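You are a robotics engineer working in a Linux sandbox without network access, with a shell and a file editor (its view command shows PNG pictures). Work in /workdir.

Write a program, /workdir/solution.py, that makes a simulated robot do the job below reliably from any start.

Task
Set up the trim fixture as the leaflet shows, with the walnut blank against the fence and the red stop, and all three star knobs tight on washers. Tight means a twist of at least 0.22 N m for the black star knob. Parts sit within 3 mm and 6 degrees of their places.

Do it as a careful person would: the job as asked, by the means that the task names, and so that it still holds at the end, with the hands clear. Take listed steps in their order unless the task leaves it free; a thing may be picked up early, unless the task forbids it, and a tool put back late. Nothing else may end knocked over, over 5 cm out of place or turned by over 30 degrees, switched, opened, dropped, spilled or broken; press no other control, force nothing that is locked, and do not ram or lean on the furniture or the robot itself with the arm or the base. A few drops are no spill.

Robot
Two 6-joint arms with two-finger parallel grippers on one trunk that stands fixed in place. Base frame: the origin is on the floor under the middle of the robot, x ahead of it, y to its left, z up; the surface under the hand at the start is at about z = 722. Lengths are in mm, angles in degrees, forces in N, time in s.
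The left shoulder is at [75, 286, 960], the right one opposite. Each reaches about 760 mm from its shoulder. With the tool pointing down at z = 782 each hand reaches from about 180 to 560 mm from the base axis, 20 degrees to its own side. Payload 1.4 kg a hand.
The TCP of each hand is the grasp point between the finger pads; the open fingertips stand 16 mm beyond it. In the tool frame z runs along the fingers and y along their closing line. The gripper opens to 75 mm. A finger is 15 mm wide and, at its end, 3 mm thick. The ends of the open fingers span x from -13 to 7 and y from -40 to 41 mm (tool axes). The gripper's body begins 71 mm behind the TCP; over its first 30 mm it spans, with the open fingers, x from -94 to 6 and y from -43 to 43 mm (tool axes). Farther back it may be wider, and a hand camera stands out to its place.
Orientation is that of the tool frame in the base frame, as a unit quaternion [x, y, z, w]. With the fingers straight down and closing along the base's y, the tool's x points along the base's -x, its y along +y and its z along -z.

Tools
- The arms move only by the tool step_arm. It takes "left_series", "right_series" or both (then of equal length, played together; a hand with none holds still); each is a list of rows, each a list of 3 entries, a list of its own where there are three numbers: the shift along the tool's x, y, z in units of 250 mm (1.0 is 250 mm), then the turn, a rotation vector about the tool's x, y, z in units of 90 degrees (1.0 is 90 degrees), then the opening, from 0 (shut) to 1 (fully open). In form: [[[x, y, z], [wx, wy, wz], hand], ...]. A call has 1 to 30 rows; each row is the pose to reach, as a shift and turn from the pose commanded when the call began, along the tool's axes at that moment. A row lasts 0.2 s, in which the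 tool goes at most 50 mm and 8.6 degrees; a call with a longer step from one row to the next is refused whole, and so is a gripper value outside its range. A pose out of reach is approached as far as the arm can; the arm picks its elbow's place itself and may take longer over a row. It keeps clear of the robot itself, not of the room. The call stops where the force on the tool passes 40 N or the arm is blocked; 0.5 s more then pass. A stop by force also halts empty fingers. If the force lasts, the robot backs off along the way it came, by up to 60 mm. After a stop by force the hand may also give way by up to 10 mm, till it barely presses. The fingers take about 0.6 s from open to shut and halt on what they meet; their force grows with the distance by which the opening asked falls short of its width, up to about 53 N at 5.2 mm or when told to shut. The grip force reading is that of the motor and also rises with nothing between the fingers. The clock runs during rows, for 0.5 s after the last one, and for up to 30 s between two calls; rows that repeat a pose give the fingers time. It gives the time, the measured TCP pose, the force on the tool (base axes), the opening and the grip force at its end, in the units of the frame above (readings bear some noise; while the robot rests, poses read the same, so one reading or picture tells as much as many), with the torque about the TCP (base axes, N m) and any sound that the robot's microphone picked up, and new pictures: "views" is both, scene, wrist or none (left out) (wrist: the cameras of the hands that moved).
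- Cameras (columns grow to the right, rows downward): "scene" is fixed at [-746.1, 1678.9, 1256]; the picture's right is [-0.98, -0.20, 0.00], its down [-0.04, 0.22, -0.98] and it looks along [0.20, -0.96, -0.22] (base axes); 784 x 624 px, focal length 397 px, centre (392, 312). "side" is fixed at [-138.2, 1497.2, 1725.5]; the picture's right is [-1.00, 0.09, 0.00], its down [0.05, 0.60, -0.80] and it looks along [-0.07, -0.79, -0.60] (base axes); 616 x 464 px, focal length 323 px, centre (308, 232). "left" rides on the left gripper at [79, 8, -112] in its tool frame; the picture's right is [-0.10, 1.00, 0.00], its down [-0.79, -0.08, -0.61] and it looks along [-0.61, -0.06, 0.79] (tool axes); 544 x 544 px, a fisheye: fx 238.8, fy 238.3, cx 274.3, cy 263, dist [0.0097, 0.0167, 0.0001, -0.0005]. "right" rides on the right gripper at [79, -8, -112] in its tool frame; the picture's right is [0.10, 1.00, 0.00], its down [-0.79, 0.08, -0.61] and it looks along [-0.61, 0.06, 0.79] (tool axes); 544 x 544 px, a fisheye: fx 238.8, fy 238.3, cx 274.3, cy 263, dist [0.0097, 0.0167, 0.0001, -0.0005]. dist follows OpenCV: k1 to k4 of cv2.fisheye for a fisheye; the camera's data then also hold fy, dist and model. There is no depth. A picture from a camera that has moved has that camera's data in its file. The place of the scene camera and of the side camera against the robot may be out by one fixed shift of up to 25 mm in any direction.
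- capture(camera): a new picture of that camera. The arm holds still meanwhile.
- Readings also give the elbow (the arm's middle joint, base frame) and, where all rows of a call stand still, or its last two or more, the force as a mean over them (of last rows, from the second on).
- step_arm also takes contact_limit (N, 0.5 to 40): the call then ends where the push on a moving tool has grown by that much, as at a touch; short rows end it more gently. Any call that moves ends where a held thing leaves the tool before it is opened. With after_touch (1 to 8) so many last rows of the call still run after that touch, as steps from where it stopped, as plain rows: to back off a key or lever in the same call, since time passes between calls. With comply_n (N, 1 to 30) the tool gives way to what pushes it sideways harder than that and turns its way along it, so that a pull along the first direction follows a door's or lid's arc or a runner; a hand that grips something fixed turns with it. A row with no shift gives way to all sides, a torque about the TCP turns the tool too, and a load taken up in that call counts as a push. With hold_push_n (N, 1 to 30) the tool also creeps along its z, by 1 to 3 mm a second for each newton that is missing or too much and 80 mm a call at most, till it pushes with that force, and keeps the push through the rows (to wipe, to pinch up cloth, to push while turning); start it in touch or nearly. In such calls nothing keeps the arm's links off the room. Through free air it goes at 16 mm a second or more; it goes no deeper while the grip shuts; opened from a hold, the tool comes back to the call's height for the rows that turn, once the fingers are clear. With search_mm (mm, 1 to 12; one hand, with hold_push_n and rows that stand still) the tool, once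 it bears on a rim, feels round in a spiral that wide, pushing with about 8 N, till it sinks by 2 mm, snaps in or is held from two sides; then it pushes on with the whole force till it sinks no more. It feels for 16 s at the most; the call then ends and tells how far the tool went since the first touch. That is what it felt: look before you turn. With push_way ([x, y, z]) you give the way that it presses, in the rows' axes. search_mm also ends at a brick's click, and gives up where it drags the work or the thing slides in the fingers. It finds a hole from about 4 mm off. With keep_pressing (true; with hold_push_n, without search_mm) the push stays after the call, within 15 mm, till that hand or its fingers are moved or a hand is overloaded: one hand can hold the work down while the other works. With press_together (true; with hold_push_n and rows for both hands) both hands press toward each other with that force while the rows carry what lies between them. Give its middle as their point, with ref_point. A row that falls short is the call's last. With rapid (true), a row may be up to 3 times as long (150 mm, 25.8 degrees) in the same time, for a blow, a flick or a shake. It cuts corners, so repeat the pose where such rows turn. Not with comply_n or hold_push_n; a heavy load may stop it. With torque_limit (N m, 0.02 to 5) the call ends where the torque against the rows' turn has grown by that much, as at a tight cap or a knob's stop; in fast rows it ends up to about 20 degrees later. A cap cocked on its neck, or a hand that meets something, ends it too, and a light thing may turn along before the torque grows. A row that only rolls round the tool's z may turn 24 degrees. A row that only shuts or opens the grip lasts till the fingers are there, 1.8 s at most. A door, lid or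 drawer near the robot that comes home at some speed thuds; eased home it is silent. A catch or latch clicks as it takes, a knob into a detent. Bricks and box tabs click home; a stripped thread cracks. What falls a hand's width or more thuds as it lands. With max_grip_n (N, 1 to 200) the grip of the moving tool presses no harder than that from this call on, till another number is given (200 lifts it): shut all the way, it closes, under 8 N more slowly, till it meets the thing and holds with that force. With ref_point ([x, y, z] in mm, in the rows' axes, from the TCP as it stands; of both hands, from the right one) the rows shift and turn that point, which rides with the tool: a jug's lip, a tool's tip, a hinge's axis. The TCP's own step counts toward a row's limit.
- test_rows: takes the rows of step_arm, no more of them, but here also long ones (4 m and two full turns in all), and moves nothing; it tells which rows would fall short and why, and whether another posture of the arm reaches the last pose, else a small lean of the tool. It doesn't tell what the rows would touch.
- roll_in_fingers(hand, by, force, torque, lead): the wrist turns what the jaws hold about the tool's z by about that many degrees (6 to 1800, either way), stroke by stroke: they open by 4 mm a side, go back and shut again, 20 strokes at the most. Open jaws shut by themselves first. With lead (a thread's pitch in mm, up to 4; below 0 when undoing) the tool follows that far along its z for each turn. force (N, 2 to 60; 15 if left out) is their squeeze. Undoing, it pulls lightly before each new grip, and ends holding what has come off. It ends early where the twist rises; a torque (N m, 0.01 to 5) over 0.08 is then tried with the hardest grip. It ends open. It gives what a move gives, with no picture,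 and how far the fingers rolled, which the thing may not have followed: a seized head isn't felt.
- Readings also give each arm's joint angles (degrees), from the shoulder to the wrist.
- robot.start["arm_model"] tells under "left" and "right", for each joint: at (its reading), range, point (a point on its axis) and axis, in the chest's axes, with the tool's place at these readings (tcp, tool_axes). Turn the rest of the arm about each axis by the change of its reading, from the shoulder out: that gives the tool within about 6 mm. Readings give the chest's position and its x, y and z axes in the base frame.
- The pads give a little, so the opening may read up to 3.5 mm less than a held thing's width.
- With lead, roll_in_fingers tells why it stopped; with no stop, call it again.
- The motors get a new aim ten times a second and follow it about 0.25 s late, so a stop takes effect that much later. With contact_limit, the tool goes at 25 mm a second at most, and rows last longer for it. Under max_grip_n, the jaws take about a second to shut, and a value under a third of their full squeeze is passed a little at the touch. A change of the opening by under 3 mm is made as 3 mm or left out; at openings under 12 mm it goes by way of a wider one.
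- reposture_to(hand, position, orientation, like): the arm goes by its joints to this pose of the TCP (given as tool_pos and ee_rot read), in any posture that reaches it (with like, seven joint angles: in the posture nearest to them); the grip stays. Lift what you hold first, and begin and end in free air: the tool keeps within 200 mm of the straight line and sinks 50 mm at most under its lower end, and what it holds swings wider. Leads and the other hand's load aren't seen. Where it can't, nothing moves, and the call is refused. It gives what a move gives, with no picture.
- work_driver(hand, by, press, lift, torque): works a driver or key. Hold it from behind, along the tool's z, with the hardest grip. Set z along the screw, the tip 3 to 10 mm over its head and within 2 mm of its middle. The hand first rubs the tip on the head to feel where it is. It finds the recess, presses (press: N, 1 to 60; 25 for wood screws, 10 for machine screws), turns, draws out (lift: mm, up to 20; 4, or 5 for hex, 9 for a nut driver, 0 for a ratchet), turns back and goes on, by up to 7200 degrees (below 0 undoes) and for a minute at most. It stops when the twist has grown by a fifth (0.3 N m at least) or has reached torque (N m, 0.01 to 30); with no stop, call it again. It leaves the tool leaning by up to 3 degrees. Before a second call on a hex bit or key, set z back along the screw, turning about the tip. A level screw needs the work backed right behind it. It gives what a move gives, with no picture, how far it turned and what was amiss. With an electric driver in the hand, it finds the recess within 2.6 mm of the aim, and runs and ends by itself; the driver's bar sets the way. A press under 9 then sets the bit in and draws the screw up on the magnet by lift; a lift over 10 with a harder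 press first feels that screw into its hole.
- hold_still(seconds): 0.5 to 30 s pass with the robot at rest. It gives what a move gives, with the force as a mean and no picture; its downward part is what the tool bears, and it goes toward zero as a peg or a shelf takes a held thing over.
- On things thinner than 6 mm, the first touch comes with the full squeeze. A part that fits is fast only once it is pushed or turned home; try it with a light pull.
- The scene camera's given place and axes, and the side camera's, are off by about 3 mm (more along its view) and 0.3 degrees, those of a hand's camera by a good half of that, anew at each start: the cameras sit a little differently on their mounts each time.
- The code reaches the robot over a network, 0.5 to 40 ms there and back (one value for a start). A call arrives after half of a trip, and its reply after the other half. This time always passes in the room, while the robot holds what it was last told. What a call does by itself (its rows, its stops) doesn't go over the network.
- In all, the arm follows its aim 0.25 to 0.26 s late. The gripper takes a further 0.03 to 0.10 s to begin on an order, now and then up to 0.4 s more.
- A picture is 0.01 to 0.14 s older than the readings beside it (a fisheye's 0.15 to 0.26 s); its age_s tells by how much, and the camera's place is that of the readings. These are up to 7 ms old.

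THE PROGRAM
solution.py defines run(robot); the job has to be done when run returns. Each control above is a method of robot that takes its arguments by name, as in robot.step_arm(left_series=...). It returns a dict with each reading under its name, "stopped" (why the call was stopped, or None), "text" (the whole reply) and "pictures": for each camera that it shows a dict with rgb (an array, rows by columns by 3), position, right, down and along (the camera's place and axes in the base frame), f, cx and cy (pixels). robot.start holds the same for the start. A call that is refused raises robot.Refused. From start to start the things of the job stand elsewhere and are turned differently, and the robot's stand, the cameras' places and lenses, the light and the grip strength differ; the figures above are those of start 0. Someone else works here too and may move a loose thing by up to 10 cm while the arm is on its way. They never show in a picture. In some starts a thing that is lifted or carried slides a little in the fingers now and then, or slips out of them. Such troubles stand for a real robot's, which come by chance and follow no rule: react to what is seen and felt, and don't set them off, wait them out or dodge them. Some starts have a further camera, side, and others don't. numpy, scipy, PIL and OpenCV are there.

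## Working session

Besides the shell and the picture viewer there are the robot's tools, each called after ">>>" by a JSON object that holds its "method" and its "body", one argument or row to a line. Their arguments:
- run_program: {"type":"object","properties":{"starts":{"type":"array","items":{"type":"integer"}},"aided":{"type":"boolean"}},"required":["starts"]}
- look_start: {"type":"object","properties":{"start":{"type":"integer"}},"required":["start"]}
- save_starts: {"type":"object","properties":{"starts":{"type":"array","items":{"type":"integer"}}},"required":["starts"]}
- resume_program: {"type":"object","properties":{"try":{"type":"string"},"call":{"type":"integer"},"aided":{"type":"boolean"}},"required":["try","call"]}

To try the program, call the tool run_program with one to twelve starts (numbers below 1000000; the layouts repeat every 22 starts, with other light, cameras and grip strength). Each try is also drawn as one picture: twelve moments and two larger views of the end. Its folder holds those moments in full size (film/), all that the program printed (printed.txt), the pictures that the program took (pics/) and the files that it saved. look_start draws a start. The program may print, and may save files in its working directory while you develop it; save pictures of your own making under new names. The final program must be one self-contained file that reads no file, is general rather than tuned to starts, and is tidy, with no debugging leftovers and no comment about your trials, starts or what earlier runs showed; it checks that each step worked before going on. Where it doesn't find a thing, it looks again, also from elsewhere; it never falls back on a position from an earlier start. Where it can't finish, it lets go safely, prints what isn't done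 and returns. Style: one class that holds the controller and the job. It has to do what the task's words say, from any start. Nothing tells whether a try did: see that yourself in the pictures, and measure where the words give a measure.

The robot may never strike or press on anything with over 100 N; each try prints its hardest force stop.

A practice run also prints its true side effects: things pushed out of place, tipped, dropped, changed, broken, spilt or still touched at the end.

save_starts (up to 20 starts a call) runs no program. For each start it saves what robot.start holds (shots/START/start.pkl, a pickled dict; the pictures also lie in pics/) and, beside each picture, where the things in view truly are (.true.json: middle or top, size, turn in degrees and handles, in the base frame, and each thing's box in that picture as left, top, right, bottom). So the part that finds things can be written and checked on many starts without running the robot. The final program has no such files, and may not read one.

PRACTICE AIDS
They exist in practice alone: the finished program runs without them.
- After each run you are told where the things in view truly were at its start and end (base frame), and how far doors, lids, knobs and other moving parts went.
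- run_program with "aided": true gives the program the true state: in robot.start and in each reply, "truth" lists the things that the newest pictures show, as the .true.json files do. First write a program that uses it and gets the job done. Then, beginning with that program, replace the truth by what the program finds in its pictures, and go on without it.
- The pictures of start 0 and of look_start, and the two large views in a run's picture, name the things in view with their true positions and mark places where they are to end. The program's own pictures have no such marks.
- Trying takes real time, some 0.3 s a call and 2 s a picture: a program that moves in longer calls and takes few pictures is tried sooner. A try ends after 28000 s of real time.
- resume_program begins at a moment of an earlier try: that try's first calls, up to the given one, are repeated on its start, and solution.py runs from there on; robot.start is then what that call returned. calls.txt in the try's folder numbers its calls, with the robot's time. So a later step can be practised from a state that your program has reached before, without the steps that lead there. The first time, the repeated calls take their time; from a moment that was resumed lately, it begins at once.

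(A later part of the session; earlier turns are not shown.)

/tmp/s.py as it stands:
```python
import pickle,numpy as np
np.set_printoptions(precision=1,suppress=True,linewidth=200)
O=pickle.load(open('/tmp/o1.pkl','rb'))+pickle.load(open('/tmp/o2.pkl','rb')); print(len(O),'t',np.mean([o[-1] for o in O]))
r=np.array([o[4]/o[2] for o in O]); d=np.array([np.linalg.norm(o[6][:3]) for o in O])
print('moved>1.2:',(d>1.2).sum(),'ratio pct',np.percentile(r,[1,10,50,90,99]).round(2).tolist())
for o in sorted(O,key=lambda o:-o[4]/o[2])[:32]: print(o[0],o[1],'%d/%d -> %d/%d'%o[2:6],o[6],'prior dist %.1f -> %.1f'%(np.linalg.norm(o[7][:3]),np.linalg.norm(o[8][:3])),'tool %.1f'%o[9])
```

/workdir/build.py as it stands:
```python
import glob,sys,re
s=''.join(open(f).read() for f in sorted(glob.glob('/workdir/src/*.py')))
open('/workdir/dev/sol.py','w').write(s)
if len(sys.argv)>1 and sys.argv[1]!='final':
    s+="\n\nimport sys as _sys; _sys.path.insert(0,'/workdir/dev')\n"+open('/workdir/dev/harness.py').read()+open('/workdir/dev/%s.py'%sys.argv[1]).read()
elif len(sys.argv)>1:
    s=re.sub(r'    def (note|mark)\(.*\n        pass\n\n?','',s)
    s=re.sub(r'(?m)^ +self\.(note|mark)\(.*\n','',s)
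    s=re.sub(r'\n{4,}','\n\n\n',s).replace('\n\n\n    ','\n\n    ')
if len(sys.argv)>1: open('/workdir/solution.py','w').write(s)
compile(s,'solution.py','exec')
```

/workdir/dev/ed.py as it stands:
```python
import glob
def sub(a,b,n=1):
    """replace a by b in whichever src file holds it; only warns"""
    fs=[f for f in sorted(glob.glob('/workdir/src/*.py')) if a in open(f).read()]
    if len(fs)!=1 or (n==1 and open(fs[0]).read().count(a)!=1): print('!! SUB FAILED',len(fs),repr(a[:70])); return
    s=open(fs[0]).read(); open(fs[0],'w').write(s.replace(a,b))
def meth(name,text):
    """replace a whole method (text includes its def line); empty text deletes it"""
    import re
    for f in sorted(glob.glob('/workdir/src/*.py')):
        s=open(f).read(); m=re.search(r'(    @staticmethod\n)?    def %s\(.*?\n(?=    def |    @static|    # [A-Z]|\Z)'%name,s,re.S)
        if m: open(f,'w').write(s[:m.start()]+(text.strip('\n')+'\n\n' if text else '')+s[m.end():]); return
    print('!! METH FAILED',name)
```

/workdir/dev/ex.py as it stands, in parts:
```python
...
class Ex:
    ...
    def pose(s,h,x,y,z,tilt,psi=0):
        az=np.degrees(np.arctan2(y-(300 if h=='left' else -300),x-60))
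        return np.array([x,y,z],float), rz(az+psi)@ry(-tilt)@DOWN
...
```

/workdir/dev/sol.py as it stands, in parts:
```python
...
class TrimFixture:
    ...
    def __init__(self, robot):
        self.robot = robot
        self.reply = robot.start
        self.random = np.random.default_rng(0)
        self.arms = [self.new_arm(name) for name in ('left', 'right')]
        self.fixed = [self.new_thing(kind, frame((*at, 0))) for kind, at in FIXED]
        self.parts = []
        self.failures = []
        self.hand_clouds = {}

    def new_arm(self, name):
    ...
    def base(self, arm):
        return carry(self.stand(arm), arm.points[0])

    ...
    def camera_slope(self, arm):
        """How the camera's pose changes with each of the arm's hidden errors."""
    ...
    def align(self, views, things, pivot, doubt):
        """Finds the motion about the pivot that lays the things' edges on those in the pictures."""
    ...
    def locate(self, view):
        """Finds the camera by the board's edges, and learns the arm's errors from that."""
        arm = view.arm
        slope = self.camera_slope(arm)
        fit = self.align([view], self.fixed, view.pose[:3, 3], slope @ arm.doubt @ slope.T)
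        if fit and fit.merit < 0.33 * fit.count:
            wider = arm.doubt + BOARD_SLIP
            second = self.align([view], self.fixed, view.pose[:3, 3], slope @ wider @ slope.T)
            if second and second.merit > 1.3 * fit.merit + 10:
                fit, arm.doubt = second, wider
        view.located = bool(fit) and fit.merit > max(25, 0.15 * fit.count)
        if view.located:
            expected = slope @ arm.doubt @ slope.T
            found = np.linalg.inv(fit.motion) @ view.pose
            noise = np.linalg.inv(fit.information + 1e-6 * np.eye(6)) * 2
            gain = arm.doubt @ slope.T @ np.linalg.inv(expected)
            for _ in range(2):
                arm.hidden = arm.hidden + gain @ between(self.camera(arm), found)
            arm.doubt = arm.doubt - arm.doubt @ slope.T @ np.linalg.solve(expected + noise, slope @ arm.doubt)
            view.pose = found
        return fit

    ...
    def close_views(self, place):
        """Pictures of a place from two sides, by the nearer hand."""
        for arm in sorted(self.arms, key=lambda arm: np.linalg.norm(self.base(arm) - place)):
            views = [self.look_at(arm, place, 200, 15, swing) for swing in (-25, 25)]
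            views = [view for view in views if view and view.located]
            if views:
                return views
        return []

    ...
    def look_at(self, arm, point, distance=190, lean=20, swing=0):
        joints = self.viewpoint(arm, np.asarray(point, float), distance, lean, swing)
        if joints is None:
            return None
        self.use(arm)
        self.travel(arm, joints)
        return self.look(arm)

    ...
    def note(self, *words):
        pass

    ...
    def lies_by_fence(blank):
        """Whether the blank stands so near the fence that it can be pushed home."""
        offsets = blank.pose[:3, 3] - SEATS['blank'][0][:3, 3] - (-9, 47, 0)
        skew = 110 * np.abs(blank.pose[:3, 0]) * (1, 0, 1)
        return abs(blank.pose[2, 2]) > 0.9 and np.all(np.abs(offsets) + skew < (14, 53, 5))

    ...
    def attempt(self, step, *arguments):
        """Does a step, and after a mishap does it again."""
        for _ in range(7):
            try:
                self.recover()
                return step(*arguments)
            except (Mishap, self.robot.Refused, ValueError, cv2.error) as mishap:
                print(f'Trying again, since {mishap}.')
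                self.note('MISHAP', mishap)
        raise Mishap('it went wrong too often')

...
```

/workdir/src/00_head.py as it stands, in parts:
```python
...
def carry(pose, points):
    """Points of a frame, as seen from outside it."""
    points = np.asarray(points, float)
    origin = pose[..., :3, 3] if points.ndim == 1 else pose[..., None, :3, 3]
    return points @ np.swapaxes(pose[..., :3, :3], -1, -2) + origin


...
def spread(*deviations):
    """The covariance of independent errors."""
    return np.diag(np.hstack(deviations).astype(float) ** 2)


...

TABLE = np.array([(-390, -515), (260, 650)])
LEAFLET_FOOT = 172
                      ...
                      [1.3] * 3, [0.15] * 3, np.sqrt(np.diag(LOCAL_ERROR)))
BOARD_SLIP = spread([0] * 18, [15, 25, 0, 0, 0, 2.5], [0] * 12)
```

View /tmp/a.png

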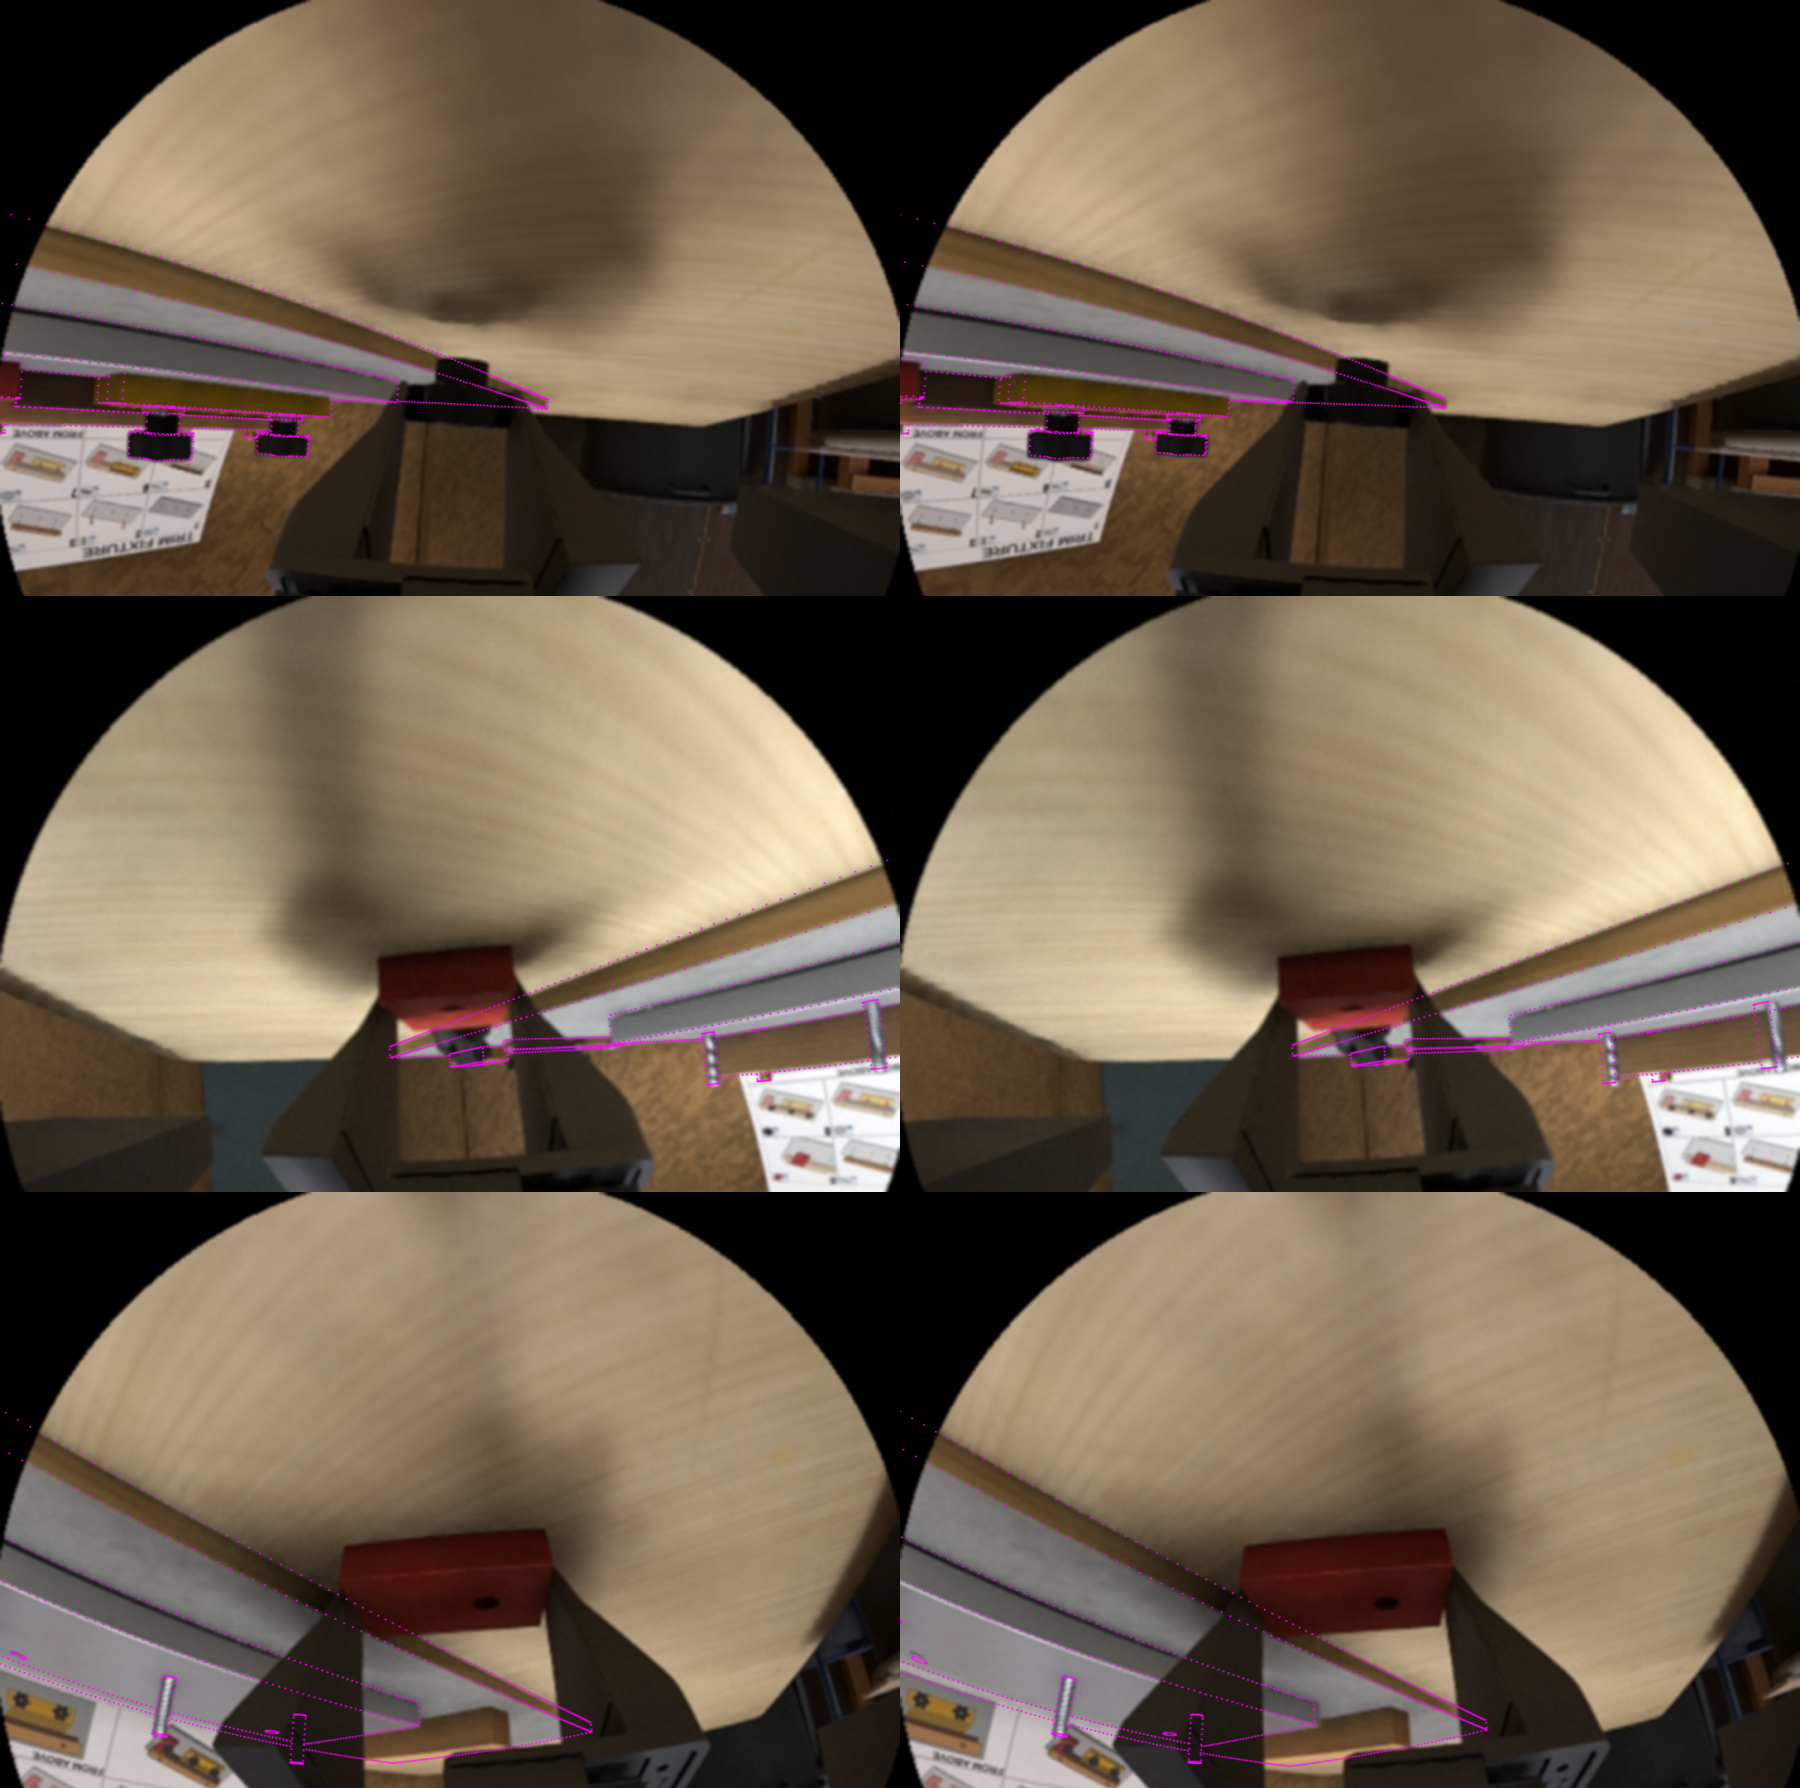

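```bash
cd /workdir; for x in "1048 75" "1045 209" "1045 18" "1034 15" "1047 75" "1047 159" "1040 79"; do set -- $x; echo "== $x"; grep -A22 " view $2 " runs/032_start$1/log.txt | grep -E "fetch|view $2 |put|gripped|line |MISHAP" | head -4 | cut -c1-130; done
```

```text
== 1048 75
262   view 75 l 75/189 [-0.7 -0.4  1.1  0.1  0.2  0. ]
262 put [ 1.3 -2.6  1.6 -0.4 -0.5  0.4] [0.  0.2 0.3]
== 1045 209
1049   view 209 r 83/141 [-1.6 -0.   0.8 -0.1  0.1 -0.1]
1054 put [ 1.   3.8  1.2  1.6 -0.6  0.3] [-0.4  0.2  0.6]
== 1045 18
68   view 18 l 91/198 [-0.6  0.8  0.9  0.   0.3 -0.1]
68 put [-0.5  0.4  3.3  0.   0.2 -0.2] [-0.3  0.7  7.1]
80 fetch pin [ -85.  -323.1   25. ] [(np.float64(0.34), [-84.3, -323.0, 34.8])]
== 1034 15
50   view 15 r 102/206 [-0.1  0.   1.2 -0.2  0.1  0. ]
50 put [-0.4  1.1  3.7  0.  -0.   0.3] [-1.3  0.   0.4]
61 fetch pin [ -85.2 -323.3   25. ] [(np.float64(0.36), [-85.7, -323.2, 36.8])]
== 1047 75
264   view 75 l 37/109 [-0.2  0.2 -0.2  0.   0.  -0.1]
270 put [ 0.8 -3.3 -1.7 -0.2 -0.2  0. ] [ 0.3 -0.4  1.2]
== 1047 159
680   view 159 r 104/243 [-0.   0.1  0.   0.   0.  -0. ]
== 1040 79
287   view 79 l 71/147 [-0.5 -0.7  0.6  0.   0.2  0.1]
287 put [-1.3 -0.2  0.2  0.2  0.1  0. ] [-1.3  1.1  1.5]
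293 fetch featherboard [-211.3  -60.2   25. ] [(np.float64(0.44), [-210.0, -58.3, 7.7])]
```

```bash
cd /workdir; for x in "1048 75" "1045 209" "1045 18" "1034 15" "1047 75"; do set -- $x; echo "== $x"; awk -v n=$2 '$2=="view" && $3==n {p=1} p && ($2=="put" || ($2=="refine" && !q++) || ($2=="fetch" && ($3=="stop"||$3=="knob"||$3=="featherboard"||$3=="fence"&&0))) {print; if($2=="fetch") exit}' runs/032_start$1/log.txt | cut -c1-130 | head -4; done
```

```text
== 1048 75
262   refine stop 22/47 [ 0.3 -0.2  0.1 -0.3 -0.2  0. ] at [-218.7 -132.6    9.4]
262 put [ 1.3 -2.6  1.6 -0.4 -0.5  0.4] [0.  0.2 0.3]
269 fetch stop [-218.7 -132.6   25. ] [(np.float64(0.56), [-217.1, -131.3, 8.5])]
== 1045 209
1049   refine knob 6/48 [ 0.4 -0.2 -0.2  0.2  0.   0. ] at [-214.3   34.8   31. ]
1054 put [ 1.   3.8  1.2  1.6 -0.6  0.3] [-0.4  0.2  0.6]
1061 fetch knob [-209.    43.8   25. ] [(np.float64(0.39), [-208.9, 43.1, 12.4])]
== 1045 18
68   refine stop 52/76 [ 0.1  0.1  0.3 -1.3  0.6  0.1] at [-210.5   40.4   11.1]
68 put [-0.5  0.4  3.3  0.   0.2 -0.2] [-0.3  0.7  7.1]
191 fetch stop [-210.5   40.4   25. ] [(np.float64(0.57), [-206.2, 39.9, 8.8])]
== 1034 15
50   refine stop 53/79 [ 0.   0.   0.  -0.1  0.  -0. ] at [-210.4   41.1   11.5]
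50 put [-0.4  1.1  3.7  0.  -0.   0.3] [-1.3  0.   0.4]
185 fetch stop [-210.4   41.1   25. ] [(np.float64(0.55), [-208.2, 41.7, 8.8])]
== 1047 75
264   refine blank 28/55 [-0.4 -0.3 -0.1 -0.4 -0.7 -0. ] at [ 68.7 322.9  22.4]
270 put [ 0.8 -3.3 -1.7 -0.2 -0.2  0. ] [ 0.3 -0.4  1.2]
312 fetch featherboard [-64.7 382.8  25. ] [(np.float64(0.54), [-64.8, 382.5, 19.9])]
```

```bash
cd /workdir; cat > /tmp/e.py <<'E'
from ed import *
sub('''        arm = view.arm
        slope = self.camera_slope(arm)
        fit = self.align([view], self.fixed, view.pose[:3, 3], slope @ arm.doubt @ slope.T)
        if fit and fit.merit < 0.33 * fit.count:
            wider = arm.doubt + BOARD_SLIP
            second = self.align([view], self.fixed, view.pose[:3, 3], slope @ wider @ slope.T)
            if second and second.merit > 1.3 * fit.merit + 10:
                fit, arm.doubt = second, wider
''','''        arm, eye = view.arm, view.pose[:3, 3]
        slope = self.camera_slope(arm)

        def seek(doubt):
            return self.align([view], self.fixed, eye, slope @ doubt @ slope.T)

        fit, second = seek(arm.doubt), seek(arm.doubt + ARM_SLIP)
        if fit and second and second.merit > 1.1 * fit.merit + 6 + np.sum((carry(second.motion, eye) - eye) ** 2) / 2:
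            self.note('WIDER', fit.merit, second.merit)
            fit, arm.doubt = second, arm.doubt + ARM_SLIP
        if fit and fit.merit < 0.33 * fit.count:
            second = seek(arm.doubt + BOARD_SLIP)
            if second and second.merit > 1.3 * fit.merit + 10:
                self.note('BOARD', fit.merit, second.merit)
                fit, arm.doubt = second, arm.doubt + BOARD_SLIP
''')
sub('''BOARD_SLIP = spread(''','''ARM_SLIP = spread([0] * 30, [2.6] * 3, [0.6] * 3)
BOARD_SLIP = spread(''')
sub('''        """Pictures of a place from two sides, by the nearer hand."""
        for arm in sorted(self.arms, key=lambda arm: np.linalg.norm(self.base(arm) - place)):
            views = [self.look_at(arm, place, 200, 15, swing) for swing in (-25, 25)]
''','''        """Pictures of a place from two sides, by the nearer hand; after a mishap from other sides."""
        distance, lean, swings = CLOSE_VIEWS[self.retries % len(CLOSE_VIEWS)]
        for arm in sorted(self.arms, key=lambda arm: np.linalg.norm(self.base(arm) - place)):
            views = [self.look_at(arm, place, distance, lean, swing) for swing in swings]
''')
sub('''TABLE = np.array(''','''CLOSE_VIEWS = [(200, 15, (-25, 25)), (200, 15, (-25, 25)), (185, 25, (-40, 12)), (215, 5, (-12, 40))]

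TABLE = np.array(''')
sub('''        for _ in range(7):
            try:
''','''        for retries in range(9):
            self.retries = retries
            try:
''')
sub('''        self.failures = []
''','''        self.failures = []
        self.retries = 0
''')
sub("< (14, 53, 5))","< (14, 53, 8))")
E
PYTHONPATH=dev python3 /tmp/e.py; grep -n -B4 -A3 "^CLOSE_VIEWS" src/00_head.py; python3 build.py; grep -h MISHAP runs/032*/log.txt | wc -l; awk '/ PLAN |MISHAP|DRAG|fetch|gripped|hover /' runs/032_start1045/log.txt | awk '/knob/||p{p=1;print}' | grep -v truth | cut -c1-140 | head -50
```

```text
145-           'washer': [frame((x, -262, 21.5)) for x in (-85, -30, 25)]}
146-LEAST_LIKENESS = {'featherboard': 0.25, 'stop': 0.25, 'fence': 0.16, 'blank': 0.2, 'knob': 0.18, 'pin': 0.18,
147-                  'washer': 0.33}
148-
149:CLOSE_VIEWS = [(200, 15, (-25, 25)), (200, 15, (-25, 25)), (185, 25, (-40, 12)), (215, 5, (-12, 40))]
150-
151-TABLE = np.array([(-390, -515), (260, 650)])
152-LEAFLET_FOOT = 172
22
435 fetch knob [-127.3 -202.2   25. ] [(np.float64(0.54), [-127.1, -202.0, 23.9])]
435 PLAN knob left 3.49 0.35 1
438 hover knob 0.48
442 gripped 34.2 [-0.   0.2  0.8 -0.2  0.3  0.1]
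446 MISHAP the left arm was stopped: stopped in row 9 (left hand): the held thing left the tool; the commanded pose is now the measured one
456 fetch knob [  10.9 -411.4   25. ] [(np.float64(0.43), [10.9, -411.8, 12.5])]
456 PLAN knob right 7.39 1.26 2
458 hover knob 0.46
461 gripped 33.9 [-0.4 -1.1 -0.3  0.1  0.  -0.3]
476 fetch knob [-213.4 -143.2   25. ] [(np.float64(0.51), [-213.5, -144.2, 12.2])]
476 PLAN knob left 3.07 0.03 1
478 hover knob 0.44
485 gripped 33.9 [ 0.8 -0.1  0.1  0.1  0.2  0.1]
490 MISHAP the left arm was stopped: stopped in row 9 (left hand): the held thing left the tool; the commanded pose is now the measured one
499 fetch knob [-70.4  32.7  25. ] [(np.float64(0.36), [-134.4, -91.8, 29.7])]
499 PLAN knob left 10.25 2.44 54
501 hover knob 0.41
505 gripped 39.2 [-0.  -0.2  0.   0.3 -0.1 -0.1]
518 fetch knob [-209.1   39.4   25. ] [(np.float64(0.39), [-210.6, 40.3, 12.4])]
518 PLAN knob left 3.17 0.12 1
520 hover knob 0.47
524 gripped 33.9 [ 0.7 -0.9 -0.1  0.3 -0.2  0.1]
714 fetch knob [  79.9 -414.7   25. ] [(np.float64(0.33), [79.9, -414.8, 15.2])]
714 PLAN knob right 15.88 4.09 9
716 hover knob 0.26
718 gripped 39.2 [-1.2 -0.2  0.  -0.1  0.3  0.1]
723 MISHAP the right arm was stopped: stopped in row 21 (right hand): the held thing left the tool; the commanded pose is now the measured o
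734 fetch knob [-211.7 -139.9   25. ] [(np.float64(0.39), [-187.6, -210.1, 12.1])]
734 PLAN knob right 19.89 4.81 47
737 hover knob 0.21
751 MISHAP the jaws do not get round the knob
760 fetch knob [-128.4 -201.8   25. ] [(np.float64(0.55), [-129.7, -200.4, 23.9])]
760 PLAN knob left 3.39 0.25 1
763 hover knob 0.52
765 gripped 34.2 [ 0.7 -0.7  0.4 -0.3 -0.2 -0.1]
952 fetch knob [-187.4 -209.1   25. ] [(np.float64(0.45), [-187.8, -209.5, 12.1])]
952 PLAN knob right 20.66 4.86 47
954 hover knob 0.2
959 gripped 39.2 [-0.4  0.4 -0.5  0.1  0.  -0.5]
972 fetch knob [-212.8 -321.    25. ] [(np.float64(0.35), [-213.6, -320.9, 17.6])]
972 PLAN knob left 10.72 2.19 54
975 hover knob 0.15
980 gripped 39.2 [ 0.2 -0.4 -0.1 -0.1  0.  -0.2]
985 MISHAP the left arm was stopped: stopped in row 15 (left hand): the held thing left the tool; the commanded pose is now the measured one
994 fetch knob [-197.6   21.3   25. ] [(np.float64(0.29), [-207.4, 11.6, 11.8])]
994 PLAN knob left 3.87 0.3 1
996 hover knob 0.07
996 MISHAP the knob is no longer where it was
1004 fetch knob [-207.5   11.7   25. ] [(np.float64(0.42), [-206.3, 10.8, 12.3])]
1004 PLAN knob right 20.23 4.44 47
```

```bash
cd /workdir && python3 build.py final && wc solution.py && awk 'length>120' solution.py | head; python3 -m pyflakes solution.py 2>&1 | head
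```

```text
 1800 11769 97037 solution.py
python3.13: No module named pyflakes
```

```bash
cd /workdir && cp -r src src_after032 && cp solution.py final_v2.py && sed -n 1,140p solution.py
```

```text
"""Sets up the trim fixture with two soft arms, guided by their hand cameras.

Lengths are in mm, angles in degrees and poses are 4 x 4 matrices. All planning is done in the
frame of the parts board: its origin lies on the table under the board's middle, x points away
from the robot and z up. Where the board stands, and how far each arm is from its readings, is
learnt from the pictures while the job goes on.
"""
from types import SimpleNamespace as Record

import cv2
import numpy as np
from scipy.optimize import linprog
from scipy.spatial import ConvexHull
from scipy.spatial.transform import Rotation

X, Y, Z = np.eye(3)
DOWN = np.diag([-1.0, 1.0, -1.0])


def unit(v):
    return v / (np.linalg.norm(v, axis=-1, keepdims=True) + 1e-12)


def turn(vector):
    """Rotation matrices for rotation vectors."""
    vector = np.asarray(vector, float)
    flat = Rotation.from_rotvec(vector.reshape(-1, 3), degrees=True).as_matrix()
    return flat.reshape(vector.shape[:-1] + (3, 3))


def frame(place=(0, 0, 0), rotation=np.eye(3)):
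    place, rotation = np.asarray(place, float), np.asarray(rotation, float)
    pose = np.zeros(np.broadcast_shapes(place.shape[:-1], rotation.shape[:-2]) + (4, 4))
    pose[..., :3, :3], pose[..., :3, 3], pose[..., 3, 3] = rotation, place, 1
    return pose


def carry(pose, points):
    """Points of a frame, as seen from outside it."""
    points = np.asarray(points, float)
    origin = pose[..., :3, 3] if points.ndim == 1 else pose[..., None, :3, 3]
    return points @ np.swapaxes(pose[..., :3, :3], -1, -2) + origin


def nudge(pose, step):
    """The pose shifted by step[:3] and turned about its own origin by step[3:]."""
    step = np.asarray(step, float)
    return frame(pose[..., :3, 3] + step[..., :3], turn(step[..., 3:]) @ pose[..., :3, :3])


def between(start, goal):
    """The step that nudges one pose into another."""
    rotation = goal[..., :3, :3] @ np.swapaxes(start[..., :3, :3], -1, -2)
    vector = Rotation.from_matrix(rotation.reshape(-1, 3, 3)).as_rotvec(degrees=True)
    shift = goal[..., :3, 3] - start[..., :3, 3]
    return np.concatenate([shift, vector.reshape(shift.shape)], -1)


def raised(pose, height):
    return frame((0, 0, height)) @ pose


def swung(pose, pivot, vector):
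    """The pose turned about a point, by each of these rotation vectors."""
    return frame(pivot, turn(vector)) @ frame(-pivot) @ pose


def spread(*deviations):
    """The covariance of independent errors."""
    return np.diag(np.hstack(deviations).astype(float) ** 2)


def oblong(x0, x1, y0, y1):
    return np.array([(x0, y0), (x1, y0), (x1, y1), (x0, y1)], float)


def circle(radius, middle=(0, 0), count=24):
    angle = np.arange(count) * 2 * np.pi / count
    return np.c_[np.cos(angle), np.sin(angle)] * np.reshape(radius, (-1, 1)) + middle


def extruded(outline, low, high):
    return np.vstack([np.c_[outline, np.full(len(outline), z)] for z in (low, high)])


def convex(points):
    hull = ConvexHull(points)
    return Record(corners=hull.points[hull.vertices], planes=np.unique(hull.equations.round(6), axis=0))


def shape(prisms, holes=(), pieces=None, **more):
    """A body of upright prisms (outline, low, high) with holes (x, y, radius) and convex pieces."""
    pieces = [convex(extruded(*prism)) for prism in pieces or prisms]
    corners = np.vstack([piece.corners for piece in pieces])
    return Record(prisms=prisms, holes=holes, pieces=pieces, corners=corners,
                  radius=np.linalg.norm(corners, axis=1).max(), **more)


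def bar(length, width, height, **more):
    cuts = np.linspace(-length / 2, length / 2, 5)
    sides, ends = (-width / 2, width / 2), (-height / 2, height / 2)
    return shape([(oblong(cuts[0], cuts[-1], *sides), *ends)],
                 pieces=[(oblong(a, b, *sides), *ends) for a, b in zip(cuts, cuts[1:])], **more)


TABLE_HEIGHT = 722.0
BOARD_TOP, PLATE_TOP, STUD_TOP = 12.0, 28.9, 61.5
PIN_HOLES = [(12.7, 100.1), (12.7, -100.1)]
STUDS = [(-59.4, 80.2), (-59.4, -9.9), (-51.4, -112.2)]
STAR = circle(17.25 + 2.75 * np.cos(np.arange(48) * np.pi / 4), count=48)
COMB = np.array([(-75, 3.5), (62, 3.5), (75, 29.5), (-62, 29.5)])
SHAPES = {
    'board': shape([(oblong(-160, 160, -400, 400), 0, BOARD_TOP)]),
    'plate': shape([(oblong(-104.6, 35, -150, 150), BOARD_TOP, PLATE_TOP)], [(*at, 5.3) for at in PIN_HOLES]),
    'stud': shape([(circle(4), PLATE_TOP, STUD_TOP - 1)]),
    'pin block': shape([(oblong(-13.7, 13.7, -35.7, 35.7), BOARD_TOP, 26)]),
    'washer rail': shape([(oblong(-74.8, 74.8, -4, 4), BOARD_TOP, 20)]),
    'pin': shape([(circle(5), -24.6, 24.6)], mass=0.033),
    'fence': bar(280, 30, 30, holes=[(100, 0, 5.3), (-100, 0, 5.3)], mass=0.17),
    'stop': shape([(oblong(-21.75, 21.75, -34.75, 34.75), -7.8, 7.8)], [(0, -13, 4.4)], mass=0.05),
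    'blank': bar(220, 12, 20, mass=0.035),
    'featherboard': shape([(np.vstack([oblong(-75, 75, -29.5, 3.5)[:3], COMB[[1, 2, 3, 0]]]), -8, 8)],
                          [(45, -14.6, 4.6), (-45, -14.6, 4.6)],
                          [(oblong(-75, 75, -29.5, 3.5), -8, 8), (COMB, -8, 8)], mass=0.12),
    'washer': shape([(circle(12), -1.5, 1.5)], [(0, 0, 4.5)], mass=0.009),
    'knob': shape([(circle(9.5), -12, -1), (STAR, -1, 12)], [(0, 0, 4)],
                  [(circle(9.5), -12, -1), (STAR[4::8], -1, 12)]
                  + [(STAR[(np.r_[-3:4, 21:28] + first) % 48], -1, 12) for first in (0, 8, 16)], mass=0.025),
}
FIXED = [('board', (0, 0)), ('plate', (0, 0)), ('pin block', (-85, -345)), ('washer rail', (-30, -262))]
FIXED += [('stud', at) for at in STUDS]

COUNTS = {'featherboard': 1, 'stop': 1, 'fence': 1, 'blank': 1, 'knob': 3, 'pin': 2, 'washer': 3}
PIN_SEATS = [frame((*at, 42)) for at in PIN_HOLES]
SEATS = {'pin': PIN_SEATS,
         'fence': [frame((12.7, 0.5, PLATE_TOP + 15), turn(90 * Z))],
         'stop': [frame((-38.4, -112.2, PLATE_TOP + 8), turn(-90 * Z))],
         'blank': [frame((-8.3, 19.8, PLATE_TOP + 10), turn(90 * Z))],
         'featherboard': [frame((-45.1, 35.2, PLATE_TOP + 8), turn(-90 * Z))],
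         'washer': [frame((*at, PLATE_TOP + 17.5)) for at in STUDS],
```

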